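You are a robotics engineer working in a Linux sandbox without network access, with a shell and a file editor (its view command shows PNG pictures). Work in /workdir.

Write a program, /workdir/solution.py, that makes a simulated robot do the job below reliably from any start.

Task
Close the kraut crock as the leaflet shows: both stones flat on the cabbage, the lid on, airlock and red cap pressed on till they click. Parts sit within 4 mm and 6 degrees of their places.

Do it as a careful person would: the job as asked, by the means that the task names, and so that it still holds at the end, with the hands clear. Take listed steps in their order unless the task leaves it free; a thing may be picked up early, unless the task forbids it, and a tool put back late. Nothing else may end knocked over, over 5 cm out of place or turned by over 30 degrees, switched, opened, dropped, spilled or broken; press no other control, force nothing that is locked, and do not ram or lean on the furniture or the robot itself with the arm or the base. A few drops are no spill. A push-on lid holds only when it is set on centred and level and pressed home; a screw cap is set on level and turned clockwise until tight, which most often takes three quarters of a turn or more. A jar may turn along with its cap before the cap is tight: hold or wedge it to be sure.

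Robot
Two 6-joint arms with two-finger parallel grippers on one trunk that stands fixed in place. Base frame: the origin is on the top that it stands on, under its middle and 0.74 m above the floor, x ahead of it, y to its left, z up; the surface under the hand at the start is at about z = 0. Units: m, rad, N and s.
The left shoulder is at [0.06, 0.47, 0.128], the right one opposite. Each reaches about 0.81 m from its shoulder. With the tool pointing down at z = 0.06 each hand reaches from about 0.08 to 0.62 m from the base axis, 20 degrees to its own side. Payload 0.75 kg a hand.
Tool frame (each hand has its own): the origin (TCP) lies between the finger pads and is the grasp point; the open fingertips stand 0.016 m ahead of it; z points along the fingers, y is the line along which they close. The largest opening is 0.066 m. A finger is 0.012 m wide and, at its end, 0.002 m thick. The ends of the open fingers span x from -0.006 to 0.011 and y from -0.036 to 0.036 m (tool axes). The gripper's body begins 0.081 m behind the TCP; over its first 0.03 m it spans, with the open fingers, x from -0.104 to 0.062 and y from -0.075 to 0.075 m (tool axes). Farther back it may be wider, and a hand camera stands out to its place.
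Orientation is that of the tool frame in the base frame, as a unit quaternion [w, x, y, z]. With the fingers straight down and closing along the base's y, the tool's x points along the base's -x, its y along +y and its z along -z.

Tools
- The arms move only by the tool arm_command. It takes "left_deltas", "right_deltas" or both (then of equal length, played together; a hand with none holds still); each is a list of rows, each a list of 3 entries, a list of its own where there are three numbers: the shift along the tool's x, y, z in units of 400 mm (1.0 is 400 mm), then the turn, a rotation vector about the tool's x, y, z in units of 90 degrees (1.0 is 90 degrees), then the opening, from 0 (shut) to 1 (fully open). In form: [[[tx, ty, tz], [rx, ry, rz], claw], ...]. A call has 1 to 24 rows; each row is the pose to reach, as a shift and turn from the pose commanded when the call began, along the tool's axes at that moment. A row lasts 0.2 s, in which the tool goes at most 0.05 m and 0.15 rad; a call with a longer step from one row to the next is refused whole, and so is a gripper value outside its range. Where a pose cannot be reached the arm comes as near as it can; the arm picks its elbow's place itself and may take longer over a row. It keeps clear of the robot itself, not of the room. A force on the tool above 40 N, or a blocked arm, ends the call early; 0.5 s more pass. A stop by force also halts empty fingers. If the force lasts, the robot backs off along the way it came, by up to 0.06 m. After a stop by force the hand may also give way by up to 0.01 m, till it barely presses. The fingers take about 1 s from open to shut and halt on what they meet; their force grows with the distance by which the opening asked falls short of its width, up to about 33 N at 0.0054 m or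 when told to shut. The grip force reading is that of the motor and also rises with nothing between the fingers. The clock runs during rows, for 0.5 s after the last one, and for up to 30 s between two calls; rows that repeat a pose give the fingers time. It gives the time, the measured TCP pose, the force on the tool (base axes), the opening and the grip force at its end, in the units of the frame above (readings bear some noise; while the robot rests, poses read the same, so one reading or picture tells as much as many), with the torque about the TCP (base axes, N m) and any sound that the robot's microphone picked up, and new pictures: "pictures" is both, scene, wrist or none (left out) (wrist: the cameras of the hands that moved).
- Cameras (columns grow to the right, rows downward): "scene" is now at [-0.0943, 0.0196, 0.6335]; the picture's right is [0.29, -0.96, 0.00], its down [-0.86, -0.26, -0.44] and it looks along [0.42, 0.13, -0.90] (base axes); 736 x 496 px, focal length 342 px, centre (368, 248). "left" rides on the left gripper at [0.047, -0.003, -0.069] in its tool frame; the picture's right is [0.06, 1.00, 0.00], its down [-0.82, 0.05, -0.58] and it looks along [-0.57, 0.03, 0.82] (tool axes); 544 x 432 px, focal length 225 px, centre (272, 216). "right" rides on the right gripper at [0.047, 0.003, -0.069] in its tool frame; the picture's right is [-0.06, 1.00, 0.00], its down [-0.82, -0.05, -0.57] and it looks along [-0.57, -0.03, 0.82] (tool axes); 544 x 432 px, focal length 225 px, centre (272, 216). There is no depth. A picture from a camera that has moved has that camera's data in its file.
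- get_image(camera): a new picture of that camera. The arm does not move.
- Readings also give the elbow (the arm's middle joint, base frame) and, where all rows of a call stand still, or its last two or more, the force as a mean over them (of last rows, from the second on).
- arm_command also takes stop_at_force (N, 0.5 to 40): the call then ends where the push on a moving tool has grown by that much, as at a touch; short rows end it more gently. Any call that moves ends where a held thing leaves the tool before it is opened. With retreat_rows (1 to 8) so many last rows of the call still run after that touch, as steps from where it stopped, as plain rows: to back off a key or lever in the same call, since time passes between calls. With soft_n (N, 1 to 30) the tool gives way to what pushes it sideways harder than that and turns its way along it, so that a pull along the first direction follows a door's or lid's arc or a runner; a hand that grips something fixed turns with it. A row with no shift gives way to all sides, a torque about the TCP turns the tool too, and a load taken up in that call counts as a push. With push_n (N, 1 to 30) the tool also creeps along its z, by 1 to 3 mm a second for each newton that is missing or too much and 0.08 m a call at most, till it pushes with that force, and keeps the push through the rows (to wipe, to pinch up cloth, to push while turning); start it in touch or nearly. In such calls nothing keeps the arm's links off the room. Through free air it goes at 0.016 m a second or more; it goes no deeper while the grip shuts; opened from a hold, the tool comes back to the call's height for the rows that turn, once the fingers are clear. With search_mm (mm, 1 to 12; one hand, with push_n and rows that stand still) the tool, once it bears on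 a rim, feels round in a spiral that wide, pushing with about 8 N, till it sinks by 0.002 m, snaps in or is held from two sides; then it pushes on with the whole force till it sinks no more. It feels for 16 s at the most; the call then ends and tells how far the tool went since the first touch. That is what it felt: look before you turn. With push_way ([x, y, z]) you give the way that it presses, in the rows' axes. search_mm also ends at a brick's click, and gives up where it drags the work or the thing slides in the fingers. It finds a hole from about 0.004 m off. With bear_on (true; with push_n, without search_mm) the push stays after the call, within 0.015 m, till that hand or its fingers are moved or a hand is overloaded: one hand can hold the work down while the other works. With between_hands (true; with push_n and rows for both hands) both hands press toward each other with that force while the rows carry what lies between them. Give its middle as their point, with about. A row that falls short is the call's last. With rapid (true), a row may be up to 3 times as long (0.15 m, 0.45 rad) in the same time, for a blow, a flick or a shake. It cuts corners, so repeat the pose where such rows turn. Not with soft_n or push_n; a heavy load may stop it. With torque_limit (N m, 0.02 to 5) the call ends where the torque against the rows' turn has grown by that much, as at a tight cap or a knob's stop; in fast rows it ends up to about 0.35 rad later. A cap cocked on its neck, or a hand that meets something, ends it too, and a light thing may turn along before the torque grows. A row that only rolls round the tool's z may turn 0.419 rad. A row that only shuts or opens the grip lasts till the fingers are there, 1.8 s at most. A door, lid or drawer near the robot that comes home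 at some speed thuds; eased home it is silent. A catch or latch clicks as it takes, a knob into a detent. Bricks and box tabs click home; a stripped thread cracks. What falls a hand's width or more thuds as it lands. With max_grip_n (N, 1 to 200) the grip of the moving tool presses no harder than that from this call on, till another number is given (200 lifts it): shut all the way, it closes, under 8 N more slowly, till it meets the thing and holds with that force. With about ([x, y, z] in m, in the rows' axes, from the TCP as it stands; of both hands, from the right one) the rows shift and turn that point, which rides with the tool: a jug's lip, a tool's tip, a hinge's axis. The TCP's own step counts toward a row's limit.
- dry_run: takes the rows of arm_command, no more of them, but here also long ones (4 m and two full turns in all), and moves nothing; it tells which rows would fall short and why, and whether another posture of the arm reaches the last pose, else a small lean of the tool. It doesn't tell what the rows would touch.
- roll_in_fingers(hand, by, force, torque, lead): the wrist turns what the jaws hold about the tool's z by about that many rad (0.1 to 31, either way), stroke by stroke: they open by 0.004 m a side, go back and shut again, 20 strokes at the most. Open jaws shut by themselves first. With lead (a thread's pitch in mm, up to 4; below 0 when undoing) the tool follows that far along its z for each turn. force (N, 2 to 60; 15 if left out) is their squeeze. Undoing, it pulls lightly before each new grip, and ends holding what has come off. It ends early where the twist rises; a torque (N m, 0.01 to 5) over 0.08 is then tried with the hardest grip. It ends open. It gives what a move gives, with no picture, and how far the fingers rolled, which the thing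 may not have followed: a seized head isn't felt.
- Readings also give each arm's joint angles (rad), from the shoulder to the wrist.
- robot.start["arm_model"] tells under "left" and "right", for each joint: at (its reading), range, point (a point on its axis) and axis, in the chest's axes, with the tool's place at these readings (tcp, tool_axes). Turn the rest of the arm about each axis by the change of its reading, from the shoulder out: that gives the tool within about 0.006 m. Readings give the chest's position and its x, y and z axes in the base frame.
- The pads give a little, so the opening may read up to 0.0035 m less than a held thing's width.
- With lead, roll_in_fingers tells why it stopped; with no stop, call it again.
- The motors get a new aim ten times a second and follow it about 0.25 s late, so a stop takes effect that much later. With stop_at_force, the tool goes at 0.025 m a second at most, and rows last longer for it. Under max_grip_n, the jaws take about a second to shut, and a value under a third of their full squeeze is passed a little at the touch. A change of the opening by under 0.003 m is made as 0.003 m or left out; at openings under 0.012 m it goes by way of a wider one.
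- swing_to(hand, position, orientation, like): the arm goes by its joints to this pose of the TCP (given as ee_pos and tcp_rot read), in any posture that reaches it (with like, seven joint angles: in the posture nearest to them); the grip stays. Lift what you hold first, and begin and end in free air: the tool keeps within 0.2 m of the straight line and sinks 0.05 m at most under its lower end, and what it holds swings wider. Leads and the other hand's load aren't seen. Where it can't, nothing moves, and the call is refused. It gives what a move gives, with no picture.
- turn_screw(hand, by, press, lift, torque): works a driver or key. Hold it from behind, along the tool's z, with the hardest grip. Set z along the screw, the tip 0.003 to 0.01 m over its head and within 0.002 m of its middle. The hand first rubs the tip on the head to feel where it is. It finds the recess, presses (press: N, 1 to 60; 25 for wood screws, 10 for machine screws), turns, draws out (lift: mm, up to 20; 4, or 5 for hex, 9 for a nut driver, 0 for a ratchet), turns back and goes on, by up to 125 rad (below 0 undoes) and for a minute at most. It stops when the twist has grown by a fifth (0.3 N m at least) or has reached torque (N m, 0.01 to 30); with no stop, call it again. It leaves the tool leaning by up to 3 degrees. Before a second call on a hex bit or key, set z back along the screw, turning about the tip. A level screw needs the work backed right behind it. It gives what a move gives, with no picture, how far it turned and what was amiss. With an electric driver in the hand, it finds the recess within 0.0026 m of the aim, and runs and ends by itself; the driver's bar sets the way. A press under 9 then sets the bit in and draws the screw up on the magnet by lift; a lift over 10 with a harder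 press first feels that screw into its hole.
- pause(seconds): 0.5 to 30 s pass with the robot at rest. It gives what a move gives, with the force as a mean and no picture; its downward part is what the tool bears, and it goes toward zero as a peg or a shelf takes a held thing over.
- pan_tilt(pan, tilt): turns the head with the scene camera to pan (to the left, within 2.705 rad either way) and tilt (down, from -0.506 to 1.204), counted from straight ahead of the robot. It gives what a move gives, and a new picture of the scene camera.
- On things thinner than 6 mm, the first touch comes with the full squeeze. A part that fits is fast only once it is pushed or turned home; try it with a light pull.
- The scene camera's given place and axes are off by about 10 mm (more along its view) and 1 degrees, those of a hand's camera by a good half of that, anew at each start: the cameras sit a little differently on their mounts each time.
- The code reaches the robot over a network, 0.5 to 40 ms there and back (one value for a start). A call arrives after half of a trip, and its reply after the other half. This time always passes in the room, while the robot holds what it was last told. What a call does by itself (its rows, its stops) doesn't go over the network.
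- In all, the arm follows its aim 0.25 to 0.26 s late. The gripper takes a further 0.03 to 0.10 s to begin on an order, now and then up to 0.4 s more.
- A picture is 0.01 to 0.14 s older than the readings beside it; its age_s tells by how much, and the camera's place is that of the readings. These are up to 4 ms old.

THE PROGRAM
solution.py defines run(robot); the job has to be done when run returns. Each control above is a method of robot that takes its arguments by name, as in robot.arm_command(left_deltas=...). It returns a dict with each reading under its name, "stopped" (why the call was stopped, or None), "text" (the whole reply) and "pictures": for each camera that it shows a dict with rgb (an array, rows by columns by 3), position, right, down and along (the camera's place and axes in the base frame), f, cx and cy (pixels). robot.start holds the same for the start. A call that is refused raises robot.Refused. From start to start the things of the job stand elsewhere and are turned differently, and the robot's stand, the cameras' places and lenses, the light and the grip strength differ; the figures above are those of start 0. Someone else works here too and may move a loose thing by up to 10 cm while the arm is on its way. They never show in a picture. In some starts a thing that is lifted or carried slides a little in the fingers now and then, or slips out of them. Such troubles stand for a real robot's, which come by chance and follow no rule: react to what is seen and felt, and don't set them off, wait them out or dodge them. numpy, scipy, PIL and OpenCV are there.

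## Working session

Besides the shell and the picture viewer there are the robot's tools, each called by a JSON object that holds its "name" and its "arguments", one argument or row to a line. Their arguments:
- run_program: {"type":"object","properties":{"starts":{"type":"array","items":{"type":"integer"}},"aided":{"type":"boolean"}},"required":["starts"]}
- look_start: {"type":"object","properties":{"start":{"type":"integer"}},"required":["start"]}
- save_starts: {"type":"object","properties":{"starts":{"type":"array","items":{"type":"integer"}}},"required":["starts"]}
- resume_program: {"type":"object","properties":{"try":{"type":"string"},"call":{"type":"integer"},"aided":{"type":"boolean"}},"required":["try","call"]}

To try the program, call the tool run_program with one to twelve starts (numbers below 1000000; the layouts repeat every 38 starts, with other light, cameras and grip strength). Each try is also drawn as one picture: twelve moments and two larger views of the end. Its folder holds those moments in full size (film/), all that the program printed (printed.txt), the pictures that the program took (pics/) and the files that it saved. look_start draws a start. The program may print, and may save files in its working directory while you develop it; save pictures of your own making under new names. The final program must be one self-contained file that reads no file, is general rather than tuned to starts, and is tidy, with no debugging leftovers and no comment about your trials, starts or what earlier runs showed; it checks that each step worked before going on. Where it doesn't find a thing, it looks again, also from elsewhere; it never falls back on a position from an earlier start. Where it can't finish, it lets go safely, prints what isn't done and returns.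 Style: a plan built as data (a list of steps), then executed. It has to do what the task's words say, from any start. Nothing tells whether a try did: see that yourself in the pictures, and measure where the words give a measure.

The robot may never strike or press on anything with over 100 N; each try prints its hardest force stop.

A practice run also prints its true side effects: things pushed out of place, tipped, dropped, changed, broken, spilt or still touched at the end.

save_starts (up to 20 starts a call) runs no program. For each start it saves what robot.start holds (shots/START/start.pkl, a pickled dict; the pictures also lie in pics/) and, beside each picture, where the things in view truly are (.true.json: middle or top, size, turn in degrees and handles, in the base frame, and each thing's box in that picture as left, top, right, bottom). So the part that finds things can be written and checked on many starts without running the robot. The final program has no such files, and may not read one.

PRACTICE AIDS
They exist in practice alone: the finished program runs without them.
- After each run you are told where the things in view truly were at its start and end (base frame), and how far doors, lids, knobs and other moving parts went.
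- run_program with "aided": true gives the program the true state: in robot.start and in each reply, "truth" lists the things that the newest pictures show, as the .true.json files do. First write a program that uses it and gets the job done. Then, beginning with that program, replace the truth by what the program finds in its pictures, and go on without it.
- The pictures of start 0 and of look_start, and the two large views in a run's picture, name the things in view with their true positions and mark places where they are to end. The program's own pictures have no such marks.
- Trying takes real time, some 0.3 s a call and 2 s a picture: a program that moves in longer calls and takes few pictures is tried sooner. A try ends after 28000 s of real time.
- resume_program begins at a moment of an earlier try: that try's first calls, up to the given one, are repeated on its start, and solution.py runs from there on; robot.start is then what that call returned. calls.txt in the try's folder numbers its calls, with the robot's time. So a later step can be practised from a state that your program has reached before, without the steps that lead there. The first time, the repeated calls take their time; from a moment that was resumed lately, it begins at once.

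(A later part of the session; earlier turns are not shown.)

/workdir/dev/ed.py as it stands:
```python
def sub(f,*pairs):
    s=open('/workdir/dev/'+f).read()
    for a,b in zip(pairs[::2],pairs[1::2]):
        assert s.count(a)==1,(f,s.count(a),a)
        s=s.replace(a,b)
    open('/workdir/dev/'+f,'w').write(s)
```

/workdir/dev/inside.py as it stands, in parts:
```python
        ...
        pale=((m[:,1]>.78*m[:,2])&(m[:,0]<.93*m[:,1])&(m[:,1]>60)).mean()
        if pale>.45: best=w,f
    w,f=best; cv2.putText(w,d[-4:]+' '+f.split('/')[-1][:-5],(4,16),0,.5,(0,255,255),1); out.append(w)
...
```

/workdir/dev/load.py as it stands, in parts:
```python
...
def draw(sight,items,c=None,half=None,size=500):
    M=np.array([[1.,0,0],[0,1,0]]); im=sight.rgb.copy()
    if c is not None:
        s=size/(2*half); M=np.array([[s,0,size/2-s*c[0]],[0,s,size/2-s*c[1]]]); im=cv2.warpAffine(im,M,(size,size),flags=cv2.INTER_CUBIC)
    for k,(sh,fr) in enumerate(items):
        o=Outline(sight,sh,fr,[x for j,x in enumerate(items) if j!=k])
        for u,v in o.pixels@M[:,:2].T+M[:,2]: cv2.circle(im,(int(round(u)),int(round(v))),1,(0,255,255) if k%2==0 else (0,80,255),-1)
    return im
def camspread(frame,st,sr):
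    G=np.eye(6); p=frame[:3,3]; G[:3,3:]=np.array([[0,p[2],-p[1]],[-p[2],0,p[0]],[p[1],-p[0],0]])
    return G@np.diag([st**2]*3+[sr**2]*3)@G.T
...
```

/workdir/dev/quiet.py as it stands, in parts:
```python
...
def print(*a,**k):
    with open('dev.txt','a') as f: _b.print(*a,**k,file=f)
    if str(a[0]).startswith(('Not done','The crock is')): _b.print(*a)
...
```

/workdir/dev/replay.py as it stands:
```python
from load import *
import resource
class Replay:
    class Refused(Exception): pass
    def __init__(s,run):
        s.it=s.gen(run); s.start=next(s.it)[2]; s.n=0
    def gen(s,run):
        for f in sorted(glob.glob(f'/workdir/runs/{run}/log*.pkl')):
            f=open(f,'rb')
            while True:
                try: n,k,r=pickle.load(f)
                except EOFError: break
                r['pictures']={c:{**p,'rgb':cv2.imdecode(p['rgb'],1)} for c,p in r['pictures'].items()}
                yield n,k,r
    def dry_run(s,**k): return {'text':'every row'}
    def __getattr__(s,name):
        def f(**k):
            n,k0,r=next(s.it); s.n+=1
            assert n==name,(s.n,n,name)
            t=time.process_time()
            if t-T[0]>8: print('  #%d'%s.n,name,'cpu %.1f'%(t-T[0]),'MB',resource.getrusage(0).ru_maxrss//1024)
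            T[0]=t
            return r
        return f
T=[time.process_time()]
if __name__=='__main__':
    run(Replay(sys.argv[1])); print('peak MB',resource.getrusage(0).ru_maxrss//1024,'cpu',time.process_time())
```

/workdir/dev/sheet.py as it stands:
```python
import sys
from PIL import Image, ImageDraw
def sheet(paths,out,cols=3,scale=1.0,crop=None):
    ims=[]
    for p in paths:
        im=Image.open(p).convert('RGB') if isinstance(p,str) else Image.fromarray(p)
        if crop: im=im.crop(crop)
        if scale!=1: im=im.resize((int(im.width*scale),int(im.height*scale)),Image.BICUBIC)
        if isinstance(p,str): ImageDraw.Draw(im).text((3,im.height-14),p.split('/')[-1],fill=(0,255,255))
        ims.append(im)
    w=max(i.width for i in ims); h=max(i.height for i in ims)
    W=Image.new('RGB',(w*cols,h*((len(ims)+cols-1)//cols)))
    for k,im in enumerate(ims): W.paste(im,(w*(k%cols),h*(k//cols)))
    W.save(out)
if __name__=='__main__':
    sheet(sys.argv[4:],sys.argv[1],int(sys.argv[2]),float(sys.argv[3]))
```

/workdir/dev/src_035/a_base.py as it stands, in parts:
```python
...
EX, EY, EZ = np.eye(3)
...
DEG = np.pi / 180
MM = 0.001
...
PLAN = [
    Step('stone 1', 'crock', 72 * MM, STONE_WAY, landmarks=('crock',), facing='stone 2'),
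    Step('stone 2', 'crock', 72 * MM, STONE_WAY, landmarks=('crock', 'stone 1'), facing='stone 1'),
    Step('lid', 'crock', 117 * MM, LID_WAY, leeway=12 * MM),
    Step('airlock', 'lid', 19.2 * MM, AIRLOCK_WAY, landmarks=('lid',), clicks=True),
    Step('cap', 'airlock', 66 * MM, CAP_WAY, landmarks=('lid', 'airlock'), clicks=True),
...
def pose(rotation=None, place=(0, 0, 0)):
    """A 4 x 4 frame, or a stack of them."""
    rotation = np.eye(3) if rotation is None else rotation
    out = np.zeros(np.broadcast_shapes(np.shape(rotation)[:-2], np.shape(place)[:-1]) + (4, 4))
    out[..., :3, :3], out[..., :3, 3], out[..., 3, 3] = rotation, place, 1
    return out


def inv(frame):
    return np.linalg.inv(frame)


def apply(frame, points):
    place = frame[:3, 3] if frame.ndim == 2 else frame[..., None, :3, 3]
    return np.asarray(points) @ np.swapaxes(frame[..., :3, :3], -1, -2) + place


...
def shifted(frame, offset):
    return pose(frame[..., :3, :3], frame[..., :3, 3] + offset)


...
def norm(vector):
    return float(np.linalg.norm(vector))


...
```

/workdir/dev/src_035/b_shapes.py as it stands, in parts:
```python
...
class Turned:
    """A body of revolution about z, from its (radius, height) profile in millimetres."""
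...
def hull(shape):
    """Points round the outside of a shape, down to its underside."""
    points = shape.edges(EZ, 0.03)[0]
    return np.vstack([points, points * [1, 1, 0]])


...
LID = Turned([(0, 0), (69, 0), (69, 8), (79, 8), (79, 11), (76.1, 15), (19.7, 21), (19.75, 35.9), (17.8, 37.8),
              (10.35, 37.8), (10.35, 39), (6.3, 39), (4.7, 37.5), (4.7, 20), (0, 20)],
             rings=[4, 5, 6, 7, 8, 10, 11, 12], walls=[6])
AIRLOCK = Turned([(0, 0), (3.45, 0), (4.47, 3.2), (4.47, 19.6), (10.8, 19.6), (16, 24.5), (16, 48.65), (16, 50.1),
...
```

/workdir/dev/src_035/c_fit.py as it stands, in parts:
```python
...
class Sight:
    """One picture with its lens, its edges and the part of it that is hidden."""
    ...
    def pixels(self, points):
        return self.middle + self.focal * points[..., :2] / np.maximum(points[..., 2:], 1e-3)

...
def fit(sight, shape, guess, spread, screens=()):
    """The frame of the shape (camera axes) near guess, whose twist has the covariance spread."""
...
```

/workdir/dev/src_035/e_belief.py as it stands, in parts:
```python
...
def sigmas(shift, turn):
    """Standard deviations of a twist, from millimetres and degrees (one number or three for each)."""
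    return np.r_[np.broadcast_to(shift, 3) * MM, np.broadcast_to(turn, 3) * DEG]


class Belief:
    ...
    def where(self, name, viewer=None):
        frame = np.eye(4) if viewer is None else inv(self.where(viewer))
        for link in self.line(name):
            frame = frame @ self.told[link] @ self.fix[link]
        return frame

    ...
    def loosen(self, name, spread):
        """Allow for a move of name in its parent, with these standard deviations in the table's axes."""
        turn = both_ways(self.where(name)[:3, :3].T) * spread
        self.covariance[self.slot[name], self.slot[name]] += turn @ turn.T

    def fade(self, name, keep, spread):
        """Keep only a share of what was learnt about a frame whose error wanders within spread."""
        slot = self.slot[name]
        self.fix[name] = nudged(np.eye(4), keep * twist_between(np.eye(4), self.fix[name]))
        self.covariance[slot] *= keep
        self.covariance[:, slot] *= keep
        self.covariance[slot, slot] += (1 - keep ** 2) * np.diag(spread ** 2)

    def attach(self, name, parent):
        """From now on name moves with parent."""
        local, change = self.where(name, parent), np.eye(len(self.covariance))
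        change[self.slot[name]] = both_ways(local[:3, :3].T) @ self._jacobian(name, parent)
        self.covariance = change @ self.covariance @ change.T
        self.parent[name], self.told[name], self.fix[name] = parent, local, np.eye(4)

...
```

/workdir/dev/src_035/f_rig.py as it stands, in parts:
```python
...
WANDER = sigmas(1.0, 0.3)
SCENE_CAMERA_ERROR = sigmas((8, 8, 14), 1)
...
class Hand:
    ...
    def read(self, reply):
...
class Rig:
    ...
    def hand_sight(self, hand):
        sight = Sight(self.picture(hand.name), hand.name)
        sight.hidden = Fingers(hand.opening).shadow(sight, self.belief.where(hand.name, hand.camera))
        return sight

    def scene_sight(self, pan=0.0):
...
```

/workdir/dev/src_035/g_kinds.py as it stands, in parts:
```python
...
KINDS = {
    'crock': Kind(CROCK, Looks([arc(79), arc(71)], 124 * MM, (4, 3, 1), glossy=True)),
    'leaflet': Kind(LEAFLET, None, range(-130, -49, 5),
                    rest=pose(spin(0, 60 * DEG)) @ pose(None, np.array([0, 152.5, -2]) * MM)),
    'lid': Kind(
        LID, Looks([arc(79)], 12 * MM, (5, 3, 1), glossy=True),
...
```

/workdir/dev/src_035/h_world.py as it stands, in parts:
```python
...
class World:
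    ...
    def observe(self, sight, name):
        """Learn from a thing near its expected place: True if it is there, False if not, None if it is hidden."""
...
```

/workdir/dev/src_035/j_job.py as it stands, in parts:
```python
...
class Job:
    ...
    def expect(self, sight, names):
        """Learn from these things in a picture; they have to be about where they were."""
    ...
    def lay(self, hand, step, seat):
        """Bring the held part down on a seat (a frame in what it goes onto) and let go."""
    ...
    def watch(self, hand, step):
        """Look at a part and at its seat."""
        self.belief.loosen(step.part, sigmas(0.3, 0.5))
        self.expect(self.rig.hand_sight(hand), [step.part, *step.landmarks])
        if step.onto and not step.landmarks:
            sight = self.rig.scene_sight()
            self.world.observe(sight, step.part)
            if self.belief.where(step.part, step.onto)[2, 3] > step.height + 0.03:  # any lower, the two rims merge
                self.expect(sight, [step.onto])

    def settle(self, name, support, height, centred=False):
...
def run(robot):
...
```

{"name": "run_program", "arguments": {
  "starts": [4024,4025,4026,4027,4028,4029,4030,4031,4032,4033,4034,4035]
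}}

```text
start 4024: the program ran to its end; ended at 301 s after 277 calls; force stops 0; side effects: none; picture: runs/035_start4024/film.png
truly, at the start (base frame, m): kraut crock middle [0.37, 0.204, 0.063], turned 50.0 degrees; weight stone middle [0.127, 0.131, 0.017], turned -144.0 degrees; weight stone middle [0.214, 0.476, 0.017], turned 117.0 degrees; crock lid middle [0.29, -0.065, 0.02], turned -76.0 degrees; airlock middle [0.378, -0.334, 0.016], turned -72.0 degrees; airlock cap middle [0.068, -0.093, 0.007], turned -137.0 degrees; drilled block middle [0.425, -0.262, 0.014], turned -128.0 degrees
truly, at the end (base frame, m): kraut crock middle [0.37, 0.204, 0.063], turned 50.0 degrees; crock lid middle [0.369, 0.204, 0.137], turned -31.0 degrees; airlock middle [0.369, 0.204, 0.174], turned 142.0 degrees; airlock cap middle [0.369, 0.204, 0.209], turned -57.0 degrees; drilled block middle [0.425, -0.262, 0.014], turned -128.0 degrees
cap: the cap is not seen where it should be
The crock is closed.

start 4025: the program ran to its end; ended at 351 s after 266 calls; force stops 0; side effects: none; picture: runs/035_start4025/film.png
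truly, at the start (base frame, m): kraut crock middle [0.384, 0.032, 0.063], turned 116.0 degrees; weight stone middle [0.165, 0.129, 0.017], turned 43.0 degrees; weight stone middle [0.289, 0.379, 0.017], turned -110.0 degrees; crock lid middle [0.359, -0.175, 0.02], turned 180.0 degrees; airlock middle [0.237, -0.407, 0.016], turned 10.0 degrees; airlock cap middle [0.218, -0.336, 0.007], turned -86.0 degrees; drilled block middle [0.309, -0.322, 0.014], turned -89.0 degrees; kraut crock leaflet middle [0.637, 0.018, 0.133], turned -98.0 degrees
truly, at the end (base frame, m): kraut crock middle [0.383, 0.032, 0.063], turned 116.0 degrees; crock lid middle [0.382, 0.032, 0.137], turned 105.0 degrees; airlock middle [0.382, 0.032, 0.174], turned 177.0 degrees; airlock cap middle [0.382, 0.032, 0.209], turned 34.0 degrees; drilled block middle [0.309, -0.322, 0.014], turned -89.0 degrees
The crock is closed.

start 4026: the program ran to its end; ended at 422 s after 900 calls; force stops 0; side effects: none; picture: runs/035_start4026/film.png
truly, at the start (base frame, m): kraut crock middle [0.313, -0.06, 0.063], turned -81.0 degrees; weight stone middle [0.314, 0.136, 0.017], turned -127.0 degrees; weight stone middle [0.069, 0.215, 0.017], turned 31.0 degrees; crock lid middle [0.393, -0.26, 0.02], turned -166.0 degrees; airlock middle [0.106, -0.309, 0.016], turned 5.0 degrees; airlock cap middle [0.222, -0.472, 0.007], turned 138.0 degrees; drilled block middle [0.352, -0.413, 0.014], turned -84.0 degrees; kraut crock leaflet middle [0.664, -0.105, 0.133], turned -89.0 degrees
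truly, at the end (base frame, m): kraut crock middle [0.313, -0.063, 0.063], turned -83.0 degrees; crock lid middle [0.312, -0.062, 0.137], turned -48.0 degrees; airlock middle [0.312, -0.062, 0.174], turned 153.0 degrees; airlock cap middle [0.312, -0.062, 0.209], turned -57.0 degrees; drilled block middle [0.352, -0.413, 0.014], turned -84.0 degrees
lid: the lid does not sit right
The crock is closed.

start 4027: the program ran to its end; ended at 293 s after 632 calls; force stops 0; side effects: none; picture: runs/035_start4027/film.png
truly, at the start (base frame, m): kraut crock middle [0.192, -0.049, 0.063], turned 69.0 degrees; weight stone middle [0.305, 0.255, 0.017], turned -86.0 degrees; weight stone middle [0.103, 0.326, 0.017], turned 7.0 degrees; crock lid middle [0.161, -0.271, 0.02], turned 16.0 degrees; airlock middle [0.261, -0.502, 0.016], turned -55.0 degrees; airlock cap middle [0.214, -0.414, 0.007], turned 76.0 degrees; kraut crock leaflet middle [0.513, -0.15, 0.133], turned -85.0 degrees; drilled block middle [0.344, -0.447, 0.014], turned -62.0 degrees
truly, at the end (base frame, m): kraut crock middle [0.192, -0.049, 0.063], turned 69.0 degrees; weight stone middle [0.218, -0.026, 0.089], turned -45.0 degrees; weight stone middle [0.168, -0.074, 0.089], turned 135.0 degrees; crock lid middle [0.194, -0.05, 0.137], turned 121.0 degrees; airlock middle [0.194, -0.05, 0.174], turned -153.0 degrees; airlock cap middle [0.194, -0.05, 0.209], turned 32.0 degrees; drilled block middle [0.344, -0.447, 0.014], turned -62.0 degrees; kraut crock leaflet middle [0.513, -0.15, 0.133], turned -85.0 degrees
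The crock is closed.

start 4028: the program ran to its end; ended at 305 s after 212 calls; force stops 0; side effects: none; picture: runs/035_start4028/film.png
truly, at the start (base frame, m): kraut crock middle [0.352, 0.06, 0.063], turned 107.0 degrees; weight stone middle [0.283, 0.25, 0.017], turned -168.0 degrees; weight stone middle [0.26, 0.419, 0.017], turned -109.0 degrees; crock lid middle [0.272, -0.157, 0.02], turned -69.0 degrees; airlock middle [0.107, -0.252, 0.016], turned -172.0 degrees; airlock cap middle [0.026, -0.097, 0.007], turned 143.0 degrees; kraut crock leaflet middle [0.58, 0.198, 0.133], turned -84.0 degrees; drilled block middle [0.255, -0.31, 0.014], turned -85.0 degrees
truly, at the end (base frame, m): kraut crock middle [0.352, 0.06, 0.063], turned 107.0 degrees; crock lid middle [0.351, 0.059, 0.137], turned 11.0 degrees; airlock middle [0.351, 0.059, 0.174], turned -167.0 degrees; airlock cap middle [0.351, 0.059, 0.209], turned 65.0 degrees; drilled block middle [0.255, -0.31, 0.014], turned -85.0 degrees; kraut crock leaflet middle [0.58, 0.198, 0.133], turned -84.0 degrees
cap: the right hand does not get to its place
The crock is closed.

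start 4029: the program ran to its end; ended at 348 s after 214 calls; force stops 0; side effects: none; picture: runs/035_start4029/film.png
truly, at the start (base frame, m): kraut crock middle [0.342, 0.0, 0.063], turned -70.0 degrees; weight stone middle [0.144, 0.059, 0.017], turned -151.0 degrees; weight stone middle [0.245, 0.228, 0.017], turned -30.0 degrees; crock lid middle [0.19, -0.332, 0.02], turned 96.0 degrees; airlock middle [0.325, -0.16, 0.016], turned -29.0 degrees; airlock cap middle [0.107, -0.06, 0.007], turned 44.0 degrees; kraut crock leaflet middle [0.63, -0.151, 0.133], turned -85.0 degrees; drilled block middle [0.27, -0.483, 0.014], turned -94.0 degrees
truly, at the end (base frame, m): kraut crock middle [0.342, 0.0, 0.063], turned -70.0 degrees; crock lid middle [0.342, -0.001, 0.137], turned -54.0 degrees; airlock middle [0.342, -0.001, 0.174], turned -85.0 degrees; airlock cap middle [0.342, -0.001, 0.209], turned -61.0 degrees; drilled block middle [0.27, -0.483, 0.014], turned -94.0 degrees
The crock is closed.

start 4030: the program ran to its end; ended at 360 s after 280 calls; force stops 0; side effects: none; picture: runs/035_start4030/film.png
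truly, at the start (base frame, m): kraut crock middle [0.28, 0.017, 0.063], turned 178.0 degrees; weight stone middle [0.374, 0.223, 0.017], turned 75.0 degrees; weight stone middle [0.19, 0.304, 0.017], turned 145.0 degrees; crock lid middle [0.238, -0.224, 0.02], turned -35.0 degrees; airlock middle [0.381, -0.47, 0.016], turned 107.0 degrees; airlock cap middle [0.164, -0.384, 0.007], turned 4.0 degrees; kraut crock leaflet middle [0.612, 0.099, 0.133], turned -80.0 degrees; drilled block middle [0.343, -0.383, 0.014], turned -86.0 degrees
truly, at the end (base frame, m): kraut crock middle [0.28, 0.017, 0.063], turned 178.0 degrees; crock lid middle [0.28, 0.015, 0.137], turned 174.0 degrees; airlock middle [0.28, 0.015, 0.174], turned -59.0 degrees; airlock cap middle [0.28, 0.015, 0.209], turned -144.0 degrees; drilled block middle [0.343, -0.383, 0.014], turned -86.0 degrees
The crock is closed.

start 4031: the program ran to its end; ended at 307 s after 216 calls; force stops 0; side effects: none; picture: runs/035_start4031/film.png
truly, at the start (base frame, m): kraut crock middle [0.427, -0.036, 0.063], turned -67.0 degrees; weight stone middle [0.115, 0.011, 0.017], turned -95.0 degrees; weight stone middle [0.408, 0.346, 0.017], turned 101.0 degrees; crock lid middle [0.165, -0.287, 0.02], turned 21.0 degrees; airlock middle [0.32, -0.209, 0.016], turned -18.0 degrees; airlock cap middle [0.34, -0.312, 0.007], turned 42.0 degrees; kraut crock leaflet middle [0.654, -0.016, 0.133], turned -89.0 degrees; drilled block middle [0.348, -0.443, 0.014], turned -84.0 degrees
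truly, at the end (base frame, m): kraut crock middle [0.427, -0.036, 0.063], turned -67.0 degrees; weight stone middle [0.455, -0.016, 0.089], turned -59.0 degrees; crock lid middle [0.426, -0.037, 0.137], turned 140.0 degrees; airlock middle [0.426, -0.037, 0.174], turned 93.0 degrees; airlock cap middle [0.426, -0.037, 0.209], turned 162.0 degrees; drilled block middle [0.348, -0.443, 0.014], turned -84.0 degrees
airlock: the airlock is not seen where it should be
The crock is closed.

start 4032: the program ran to its end; ended at 324 s after 540 calls; force stops 0; side effects: none; picture: runs/035_start4032/film.png
truly, at the start (base frame, m): kraut crock middle [0.329, 0.034, 0.063], turned -86.0 degrees; weight stone middle [0.106, 0.005, 0.017], turned -92.0 degrees; weight stone middle [0.16, 0.229, 0.017], turned 148.0 degrees; crock lid middle [0.316, -0.2, 0.02], turned -173.0 degrees; airlock middle [0.07, -0.166, 0.016], turned -121.0 degrees; airlock cap middle [0.098, -0.309, 0.007], turned -115.0 degrees; kraut crock leaflet middle [0.583, 0.037, 0.133], turned -91.0 degrees; drilled block middle [0.25, -0.36, 0.014], turned -95.0 degrees
truly, at the end (base frame, m): kraut crock middle [0.329, 0.034, 0.063], turned -86.0 degrees; weight stone middle [0.363, 0.025, 0.089], turned -106.0 degrees; weight stone middle [0.295, 0.044, 0.089], turned 75.0 degrees; crock lid middle [0.33, 0.032, 0.137], turned -50.0 degrees; airlock middle [0.33, 0.032, 0.174], turned -79.0 degrees; airlock cap middle [0.33, 0.032, 0.209], turned 10.0 degrees; drilled block middle [0.25, -0.36, 0.014], turned -95.0 degrees
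lid: the right hand was stopped: stopped in row 6 (right hand): the held thing left the tool; the commanded pose is now the measured one
The crock is closed.

start 4033: the program ran to its end; ended at 338 s after 365 calls; force stops 0; side effects: none; picture: runs/035_start4033/film.png
truly, at the start (base frame, m): kraut crock middle [0.271, 0.089, 0.063], turned -104.0 degrees; weight stone middle [0.349, 0.24, 0.017], turned -11.0 degrees; weight stone middle [0.311, 0.386, 0.017], turned 8.0 degrees; crock lid middle [0.202, -0.11, 0.02], turned 4.0 degrees; airlock middle [0.17, -0.36, 0.016], turned 107.0 degrees; airlock cap middle [0.361, -0.129, 0.007], turned -88.0 degrees; drilled block middle [0.284, -0.278, 0.014], turned -91.0 degrees; kraut crock leaflet middle [0.639, 0.024, 0.133], turned -84.0 degrees
truly, at the end (base frame, m): kraut crock middle [0.271, 0.089, 0.063], turned -104.0 degrees; crock lid middle [0.27, 0.088, 0.137], turned 79.0 degrees; airlock middle [0.27, 0.088, 0.174], turned -41.0 degrees; airlock cap middle [0.27, 0.088, 0.209], turned -149.0 degrees; drilled block middle [0.284, -0.278, 0.014], turned -91.0 degrees
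The crock is closed.

start 4034: the program ran to its end; ended at 300 s after 302 calls; force stops 0; side effects: none; picture: runs/035_start4034/film.png
truly, at the start (base frame, m): kraut crock middle [0.321, 0.103, 0.063], turned 3.0 degrees; weight stone middle [0.107, 0.188, 0.017], turned 35.0 degrees; weight stone middle [0.327, 0.476, 0.017], turned 10.0 degrees; crock lid middle [0.209, -0.122, 0.02], turned -83.0 degrees; airlock middle [0.128, -0.334, 0.016], turned -59.0 degrees; airlock cap middle [0.201, -0.307, 0.007], turned 103.0 degrees; kraut crock leaflet middle [0.566, 0.098, 0.133], turned -86.0 degrees; drilled block middle [0.268, -0.281, 0.014], turned -89.0 degrees
truly, at the end (base frame, m): kraut crock middle [0.321, 0.103, 0.063], turned 3.0 degrees; crock lid middle [0.321, 0.102, 0.137], turned -38.0 degrees; airlock middle [0.321, 0.102, 0.174], turned -75.0 degrees; airlock cap middle [0.321, 0.102, 0.209], turned -155.0 degrees; drilled block middle [0.268, -0.281, 0.014], turned -89.0 degrees
stone 1: the stone 1 is not seen where it should be
The crock is closed.

start 4035: the program ran to its end; ended at 345 s after 224 calls; force stops 0; side effects: none; picture: runs/035_start4035/film.png
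truly, at the start (base frame, m): kraut crock middle [0.346, -0.01, 0.063], turned -79.0 degrees; weight stone middle [0.081, 0.135, 0.017], turned 121.0 degrees; weight stone middle [0.369, 0.173, 0.017], turned -179.0 degrees; crock lid middle [0.312, -0.259, 0.02], turned 158.0 degrees; airlock middle [0.036, -0.265, 0.016], turned -13.0 degrees; airlock cap middle [0.113, -0.137, 0.007], turned 78.0 degrees; kraut crock leaflet middle [0.599, 0.0, 0.133], turned -89.0 degrees; drilled block middle [0.293, -0.439, 0.014], turned -87.0 degrees
truly, at the end (base frame, m): kraut crock middle [0.346, -0.01, 0.063], turned -79.0 degrees; weight stone middle [0.314, -0.02, 0.089], turned 105.0 degrees; weight stone middle [0.381, -0.001, 0.089], turned -75.0 degrees; crock lid middle [0.344, -0.011, 0.137], turned -10.0 degrees; airlock middle [0.344, -0.011, 0.174], turned 176.0 degrees; airlock cap middle [0.344, -0.011, 0.209], turned -43.0 degrees; drilled block middle [0.293, -0.439, 0.014], turned -87.0 degrees
stone 2: the stone 2 does not sit right
The crock is closed.
```

```bash
cd /workdir/dev; sed -i 's/if pale>.45/if pale>.35/' inside.py; python inside.py 035 370,204 384,32 313,-60 192,-49 352,60 342,0 280,17 427,-36 329,34 271,89 321,103 346,-10; ls ../runs/035_start4026/pics/*.png | xargs -n1 basename | sed 's/.png//' | tr '\n' ' '
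```

```text
000_left 000_right 000_scene 001_left 003_right 006_scene 007_scene 011_left 013_left 015_left 018_left 021_left 025_left 028_left 030_left 033_left 042_left 043_scene 046_left 048_left 050_left 053_left 056_left 060_left 063_left 065_left 067_left 076_left 077_scene 081_right 085_right 087_right 090_right 092_right 094_right 098_right 102_right 103_scene 105_right 106_scene 108_right 109_scene 117_right 118_scene 125_scene 129_right 130_right 131_scene 133_right 135_right 137_right 141_right 143_right 144_scene 146_right 147_scene 155_right 156_scene 157_scene 234_right 320_right 322_right 324_right 327_right 330_right 335_right 337_right 345_scene 350_left 352_left 354_left 356_left 359_left 363_left 365_left 367_left 369_left 371_left 373_left 384_scene 671_right 895_right 897_right 899_right 902_right 903_right 907_right 909_right 911_right 921_right 924_right 926_right 
```

View /tmp/s.png

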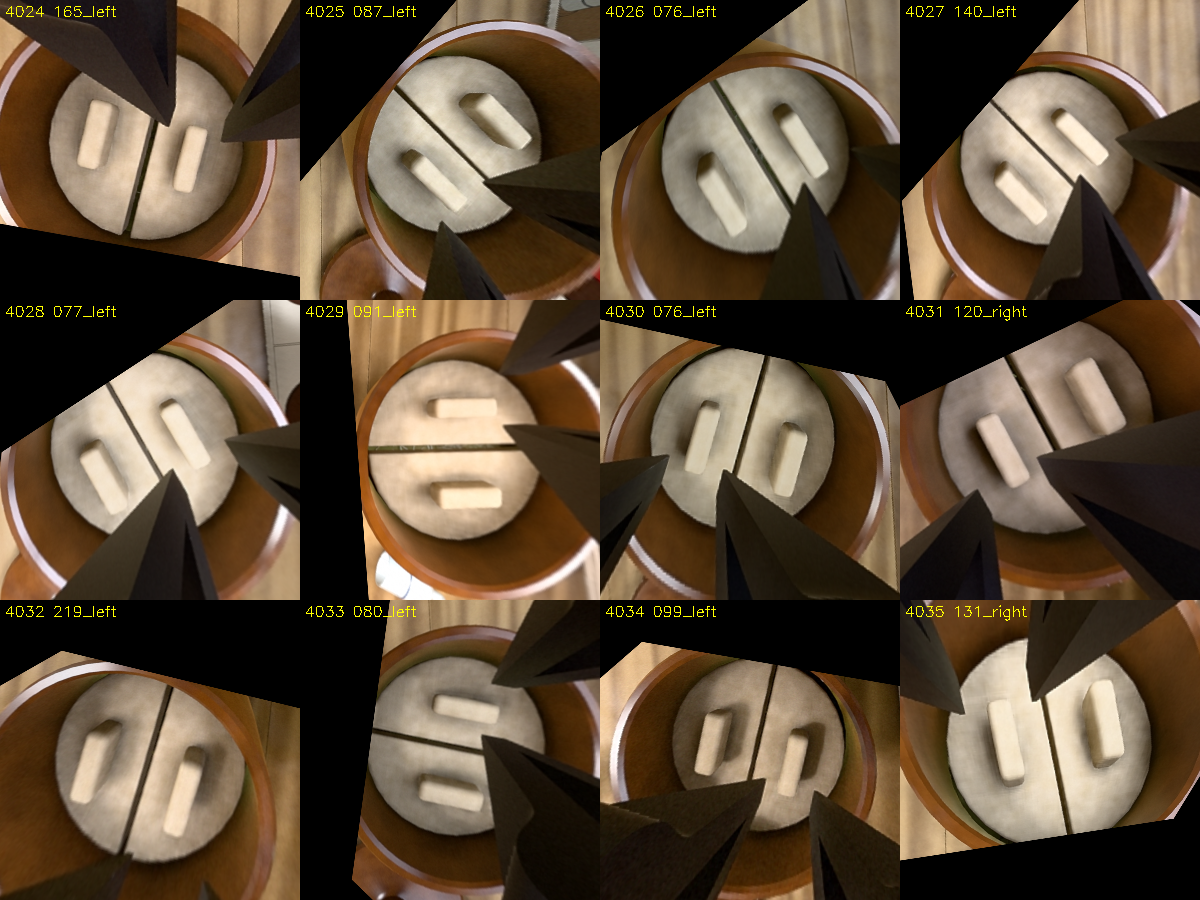

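```bash
cd /workdir/dev; cat > t64.py <<'EOF'
import glob,pickle,numpy as np
out=[]
for d in sorted(sum([glob.glob(f'/workdir/runs/{r}_*') for r in('024','027','032','034')],[])):
    i=-1
    for f in sorted(glob.glob(d+'/log*.pkl')):
        f=open(f,'rb')
        while True:
            try: n,k,r=pickle.load(f)
            except EOFError: break
            i+=1; T={t['name']:t for t in r.get('truth') or []}
            if 'time_s' in r: last={a:b for a,b in r.items() if a not in('pictures','truth','arm_model')}
            if 'scene' in r['pictures'] and 'crock lid' in T and 'kraut crock' in T and T['crock lid']['centre'][2]>.13 and T.get('airlock',{'centre':[0,0,0]})['centre'][2]<.1:
                out.append((d[-4:],i,r['pictures']['scene'],T,last))
pickle.dump(out,open('/tmp/lidscene.pkl','wb')); print(len(out))
EOF
python t64.py; cat > t65.py <<'EOF'
from load import *
D=pickle.load(open('/tmp/lidscene.pkl','rb'))
ims=[]
for d,i,p,T,r in [x for x in D if x[3]['crock lid']['centre'][2]>.17][::8][:3]+[x for x in D if .16>x[3]['crock lid']['centre'][2]>.145][::14][:3]:
    si=Sight({**p,'rgb':cv2.imdecode(p['rgb'],1)}); V=inv(si.told)
    g=V@pose(None,np.array(T['crock lid']['centre'])-EZ*.0197)
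    m=fit(si,LID,g,camspread(g,10*MM,1*DEG))
    ims.append(draw(si,[(LID,m.frame)],si.pixels(m.frame[:3,3])+[0,5],62,420))
cv2.imwrite('/tmp/s.png',np.vstack([np.hstack(ims[:3]),np.hstack(ims[3:])])[...,::-1])
EOF
python t65.py
```

```text
220
```

View /tmp/s.png

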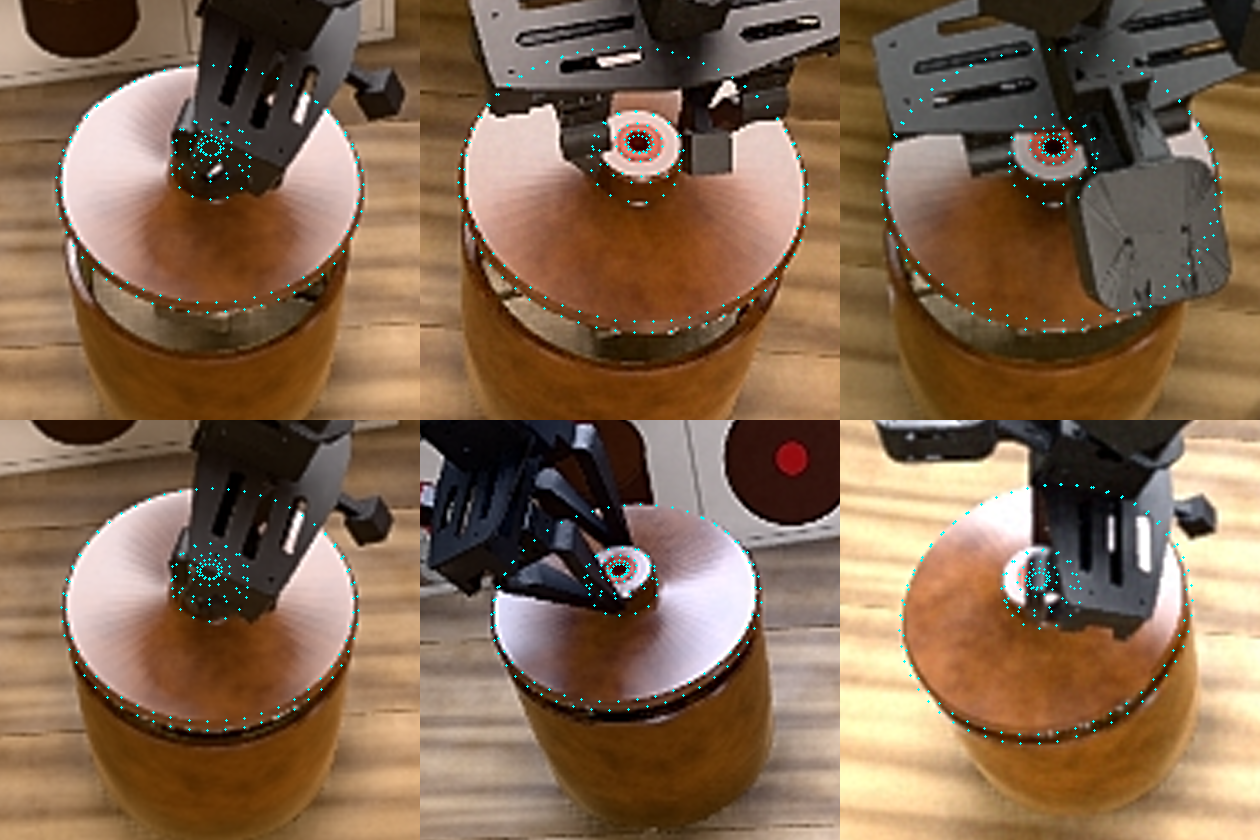

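```bash
cd /workdir/dev; cat rec.py; grep -l "rec/" *.py; ls rec | wc -l; du -sh rec; nproc; free -g | head -2; df -h /workdir | tail -1
```

```text
from replay import *
from multiprocessing import Pool
cv2.setNumThreads(1)
def one(d):
    r=Replay(d); looks=[]; ops=[]; depth=[0]; cen=[None]
    def wrap(name):
        f=getattr(Belief,name)
        def g(b,*a,**k):
            if not depth[0]: ops.append((r.n,name,tuple(tuple(x) if isinstance(x,Match) else x for x in a),{n:t.copy() for n,t in b.told.items() if 'link' in n or n=='scene camera'},len(looks)-1))
            depth[0]+=1
            try: return f(b,*a,**k)
            finally: depth[0]-=1
        setattr(Belief,name,g)
    for n in('put','loosen','fade','attach','learn'): wrap(n)
    mn=World.match_near; last=[None]
    def pic(rig,c): last[0]=r.get_image(camera=c); return last[0]['pictures'][c]
    Rig.picture=pic
    def g(w,si,n,sc):
        m=mn(w,si,n,sc); b=w.belief; h=[h for h in w.rig.hands if h.name==si.hand]
        o=Outline(si,KINDS[n].shape,m.frame,sc)
        looks.append(dict(no=r.n,name=n,hand=si.hand,parent=b.parent[n],guess=b.where(n,si.camera),spread=b.spread(n,si.camera),match=tuple(m),
            others={k:b.where(k,si.camera) for k in KINDS if k!=n and w.knows(k)},hidden=np.packbits(si.hidden),view=b.where(None,si.camera),
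            tool=b.where(si.hand,si.camera) if h else None,centroid=o.points.mean(0) if len(o.points) else None,size=norm(o.points.std(0)) if len(o.points) else 0,focal=si.focal,truth=(last[0] or {}).get('truth')))
        return m
    World.match_near=g
    try: run(r)
    except Exception as e: print(d,repr(e))
    pickle.dump((looks,ops),open(f'rec/{d}.pkl','wb'))
if __name__=='__main__':
    Pool(2,maxtasksperchild=1).map(one,[d.split('/')[-1] for p in sys.argv[1:] for d in sorted(glob.glob(f'/workdir/runs/{p}_*'))],1)
looks.py
rec.py
28
167M	rec
2
               total        used        free      shared  buff/cache   available
Mem:               3           0           1           0           1           3
/dev/vda        252G   11G   71G  13% /
```

```bash
cd /workdir/dev; mkdir -p lidsnap; cat > t66.py <<'EOF'
# snapshot the belief when the lid is first carried to the crock, with the logged calls that follow
from replay import *
from multiprocessing import Pool
import io
cv2.setNumThreads(1)
class Stop(BaseException): pass
def one(d):
    r=Replay(d); lay=Job.lay
    def g(job,hand,step,seat):
        if step.part!='lid' or not step.onto: return lay(job,hand,step,seat)
        rest=list(itertools.islice(r.it,30))
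        for n,k,x in rest:
            for p in x['pictures'].values(): p['rgb']=cv2.imencode('.png',p['rgb'])[1]
        job.rig.robot=None; job.rig.reply=None
        pickle.dump((job,hand.name,rest),open(f'lidsnap/{d}.pkl','wb')); raise Stop
    Job.lay=g
    try:
        with contextlib.redirect_stdout(io.StringIO()): run(r)
    except Stop: pass
    except Exception as e: print(d,repr(e))
if __name__=='__main__':
    Pool(2,maxtasksperchild=1).map(one,[d.split('/')[-1] for p in sys.argv[1:] for d in sorted(glob.glob(f'/workdir/runs/{p}_*'))],1)
EOF
export OMP_NUM_THREADS=1 OPENBLAS_NUM_THREADS=1; time python t66.py 032 034; time SRC=src_027 python t66.py 027 024; ls lidsnap | wc -l
```

```text
032_start3036 AssertionError((8, 'get_image', 'swing_to'))
034_start4015 AssertionError((40, 'arm_command', 'swing_to'))
024_start3004 AssertionError((58, 'get_image', 'arm_command'))
024_start3011 AssertionError((58, 'get_image', 'arm_command'))
024_start3012 AssertionError((78, 'get_image', 'swing_to'))
35
real	5m29.793s
user	10m10.695s
sys	0m6.317s

real	3m36.030s
user	6m43.411s
sys	0m4.213s
```

```bash
cd /workdir/dev; cat > t67.py <<'EOF'
from load import *
import load,copy
from multiprocessing import Pool
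cv2.setNumThreads(1)
STEP=PLAN[2]
def lidshape(rim=((79,8),(79,11),(76.1,15)),rings=(4,5)):
    return Turned([(0, 0), (69, 0), (69, 8), *rim, (19.7, 21), (19.75, 35.9), (17.8, 37.8),
              (10.35, 37.8), (10.35, 39), (6.3, 39), (4.7, 37.5), (4.7, 20), (0, 20)],rings=[*rings, 6, 7, 8, 10, 11, 12], walls=[6])
class R:
    def get_image(s,camera): return {'pictures':{camera:s.p[camera]}}
def one(a):
    f,v=a; job,hn,rest=pickle.load(open(f,'rb')); hand=next(h for h in job.rig.hands if h.name==hn); r=job.rig.robot=R(); r.p={}
    KINDS['lid']=KINDS['lid']._replace(shape=lidshape(**V[v].get('lid',{}))); out=[]
    for n,k,x in rest:
        if n=='arm_command':
            if x['stopped'] or (hn+'_deltas' in k and k[hn+'_deltas'][-1][2]>0): break
            for h in job.rig.hands: h.read(x)
        for c,p in x['pictures'].items():
            r.p[c]={**p,'rgb':cv2.imdecode(p['rgb'],1)}
            if c=='scene':
                if n=='pan_tilt': job.belief.fade('scene camera',.98,SCENE_CAMERA_ERROR); job.rig.pan=0.
                T={t['name']:np.array(t['centre']) for t in x['truth']}; true=T['crock lid']-T['kraut crock']+EZ*.043
                err=lambda:(job.belief.where('lid','crock')[:3,3]@job.belief.where('crock')[:3,:3].T-true)*1e3
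                if not out: out.append(err())
                try: V[v].get('watch',Job.watch)(job,hand,STEP)
                except Trouble as t: return None
                out.append(err())
    return [out[0],out[1],out[-1]] if len(out)>2 else None
def go(v):
    fs=sorted(glob.glob('lidsnap/*.pkl')); o=Pool(2).map(one,[(f,v) for f in fs]); E=np.array([x for x in o if x is not None]); fs=[f[-8:-4] for f,x in zip(fs,o) if x is not None]
    d=np.linalg.norm(E[:,2,:2],axis=1)
    print(v,len(E),*['| %s %s'%(E[:,k].mean(0).round(1),E[:,k].std(0).round(1)) for k in range(3)],'rms %.2f'%np.sqrt((d**2).mean()),[(fs[i],round(float(d[i]),1)) for i in np.argsort(-d)[:5]],flush=True)
V={'now':{},'ring3':dict(lid=dict(rings=(3,4,5))),'3+5':dict(lid=dict(rings=(3,5)))}
if __name__=='__main__':
    for v in sys.argv[1:] or V: go(v)
EOF
export OMP_NUM_THREADS=1 OPENBLAS_NUM_THREADS=1; time python t67.py
```

```text
now 34 | [-0.5  0.4  0.8] [1.9 1.9 1.5] | [-0.8 -0.1  0.7] [1.  0.6 0.9] | [-1.3 -0.   0.9] [1.  0.7 1. ] rms 1.76 [('3035', 4.5), ('4013', 2.8), ('3025', 2.7), ('3022', 2.4), ('3027', 2.1)]
ring3 34 | [-0.5  0.4  0.8] [1.9 1.9 1.5] | [-0.6 -0.1  0.7] [1.  0.6 0.9] | [-1.  -0.1  0.7] [1.  0.7 1.1] rms 1.61 [('4019', 3.5), ('4013', 2.9), ('4014', 2.5), ('3024', 2.4), ('3022', 2.2)]
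3+5 34 | [-0.5  0.4  0.8] [1.9 1.9 1.5] | [-0.4 -0.1  0.8] [0.9 0.6 0.9] | [-1.   0.1  1. ] [1.  0.7 1. ] rms 1.58 [('3027', 3.8), ('4019', 3.1), ('4013', 2.5), ('3023', 2.5), ('3029', 2.3)]
real	1m21.890s
user	2m14.547s
sys	0m5.699s
```

```bash
cd /workdir/dev; python - <<'EOF'
s=open('t67.py').read()
s=s.replace("V={'now'","""def high(self,hand,step):
    self.belief.loosen(step.part, sigmas(0.3, 0.5))
    self.expect(self.rig.hand_sight(hand), [step.part, *step.landmarks])
    if self.belief.where(step.part, step.onto)[2, 3] > step.height + 0.03:
        sight = self.rig.scene_sight()
        self.world.observe(sight, step.part)
        self.expect(sight, [step.onto])
V={'high':dict(watch=high),'high3':dict(watch=high,lid=dict(rings=(3,4,5))),'high35':dict(watch=high,lid=dict(rings=(3,5))),
'high9':dict(watch=high,lid=dict(rim=((79,8),(79,9.5),(76.1,15)))),'now'""")
open('t67.py','w').write(s)
EOF
export OMP_NUM_THREADS=1 OPENBLAS_NUM_THREADS=1; time python t67.py high high3 high35 high9
```

```text
high 34 | [-0.5  0.4  0.8] [1.9 1.9 1.5] | [-0.8 -0.1  0.7] [1.  0.6 0.9] | [-0.8 -0.   0.6] [1.  0.7 1. ] rms 1.45 [('4019', 2.9), ('4013', 2.7), ('3025', 2.6), ('3024', 2.4), ('3027', 1.9)]
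high3 34 | [-0.5  0.4  0.8] [1.9 1.9 1.5] | [-0.6 -0.1  0.7] [1.  0.6 0.9] | [-0.7 -0.1  0.6] [1.  0.7 1. ] rms 1.37 [('3024', 3.0), ('4019', 2.8), ('4013', 2.5), ('3025', 2.0), ('3027', 1.9)]
high35 34 | [-0.5  0.4  0.8] [1.9 1.9 1.5] | [-0.4 -0.1  0.8] [0.9 0.6 0.9] | [-0.5  0.   0.7] [0.8 0.7 1. ] rms 1.18 [('4013', 2.3), ('4019', 2.2), ('3024', 2.1), ('4017', 1.8), ('3027', 1.7)]
high9 34 | [-0.5  0.4  0.8] [1.9 1.9 1.5] | [-0.7 -0.1  0.7] [0.9 0.6 0.9] | [-0.7 -0.   0.6] [0.9 0.6 1. ] rms 1.30 [('4019', 2.5), ('4013', 2.5), ('3025', 2.1), ('4017', 1.8), ('3027', 1.7)]
real	1m27.280s
user	2m23.304s
sys	0m5.611s
```

```bash
cd /workdir/dev; cat > t68.py <<'EOF'
from t67 import *
def one(a):
    f,v=a; job,hn,rest=pickle.load(open(f,'rb')); hand=next(h for h in job.rig.hands if h.name==hn); r=job.rig.robot=R(); r.p={}; b=job.belief
    KINDS['lid']=KINDS['lid']._replace(shape=lidshape(**V[v].get('lid',{}))); free=False
    for n,k,x in rest:
        if n=='arm_command':
            if x['stopped']: return
            if not free and hn+'_deltas' in k and k[hn+'_deltas'][-1][2]>0:
                free=True; touch=b.where('lid','crock')[2,3]-STEP.height; b.attach('lid','crock'); b.loosen('lid',sigmas((1.5,1.5,4),2)); b.fade(hn,.5,WANDER)
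            for h in job.rig.hands: h.read(x)
        for c,p in x['pictures'].items():
            r.p[c]={**p,'rgb':cv2.imdecode(p['rgb'],1)}
            if c=='scene':
                if n=='pan_tilt': job.belief.fade('scene camera',.98,SCENE_CAMERA_ERROR); job.rig.pan=0.
                try: V[v].get('watch',Job.watch)(job,hand,STEP)
                except Trouble as t: return None
                if free:
                    T={t['name']:t for t in x['truth']}['crock lid']; fr=shifted(b.where('lid','crock'),-EZ*STEP.height); H=apply(fr,hull(LID)*[1,1,0])[:,2]*1e3
                    return int(f[-8:-4]),T['centre'][2]*1e3-137,T['tilt'],touch*1e3,fr[2,3]*1e3,np.arccos(fr[2,2])/DEG,abs(H).max()
if __name__=='__main__':
    for v in sys.argv[1:]:
        E=np.array([x for x in Pool(2).map(one,[(f,v) for f in sorted(glob.glob('lidsnap/*.pkl'))]) if x]); ok=E[:,1]<.5
        print(v,len(E),'touch z tilt max: mean',E[ok,3:].mean(0).round(1),'sd',E[ok,3:].std(0).round(1),'max',E[ok,3:].max(0).round(1)); print(E[~ok].round(1))
EOF
export OMP_NUM_THREADS=1 OPENBLAS_NUM_THREADS=1; time python t68.py now high high3 high35
```

```text
now 34 touch z tilt max: mean [0.4 1.1 0.3 1.6] sd [0.9 1.  0.2 1. ] max [3.  4.4 1.1 5.2]
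[]
high 34 touch z tilt max: mean [0.1 0.8 0.3 1.5] sd [0.9 0.9 0.2 0.6] max [1.3 2.2 0.9 3.2]
[]
high3 34 touch z tilt max: mean [0.1 0.8 0.3 1.5] sd [0.9 0.9 0.2 0.6] max [1.4 2.4 0.9 3.3]
[]
high35 34 touch z tilt max: mean [0.2 1.2 0.4 1.9] sd [0.9 1.3 0.2 1. ] max [1.6 4.1 0.9 4.8]
[]
real	1m57.581s
user	3m14.749s
sys	0m8.092s
```

```bash
cd /workdir/dev; cat > e.py <<'EOF'
from ed import sub
sub('src/b_shapes.py', 'rings=[4, 5, 6, 7, 8, 10, 11, 12]', 'rings=[3, 4, 5, 6, 7, 8, 10, 11, 12]')
sub('src/j_job.py', '''        if step.onto and not step.landmarks:
            sight = self.rig.scene_sight()
            self.world.observe(sight, step.part)
            if self.belief.where(step.part, step.onto)[2, 3] > step.height + 0.03:  # any lower, the two rims merge
                self.expect(sight, [step.onto])
''', '''        apart = self.belief.where(step.part, step.onto)[2, 3] > step.height + 0.03  # any lower, the two rims merge
        if step.onto and not step.landmarks and apart:
            sight = self.rig.scene_sight()
            self.world.observe(sight, step.part)
            self.expect(sight, [step.onto])
''')
EOF
python e.py; ./build.sh dbg.py trace.py quiet.py
```

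```text
(no output)
```

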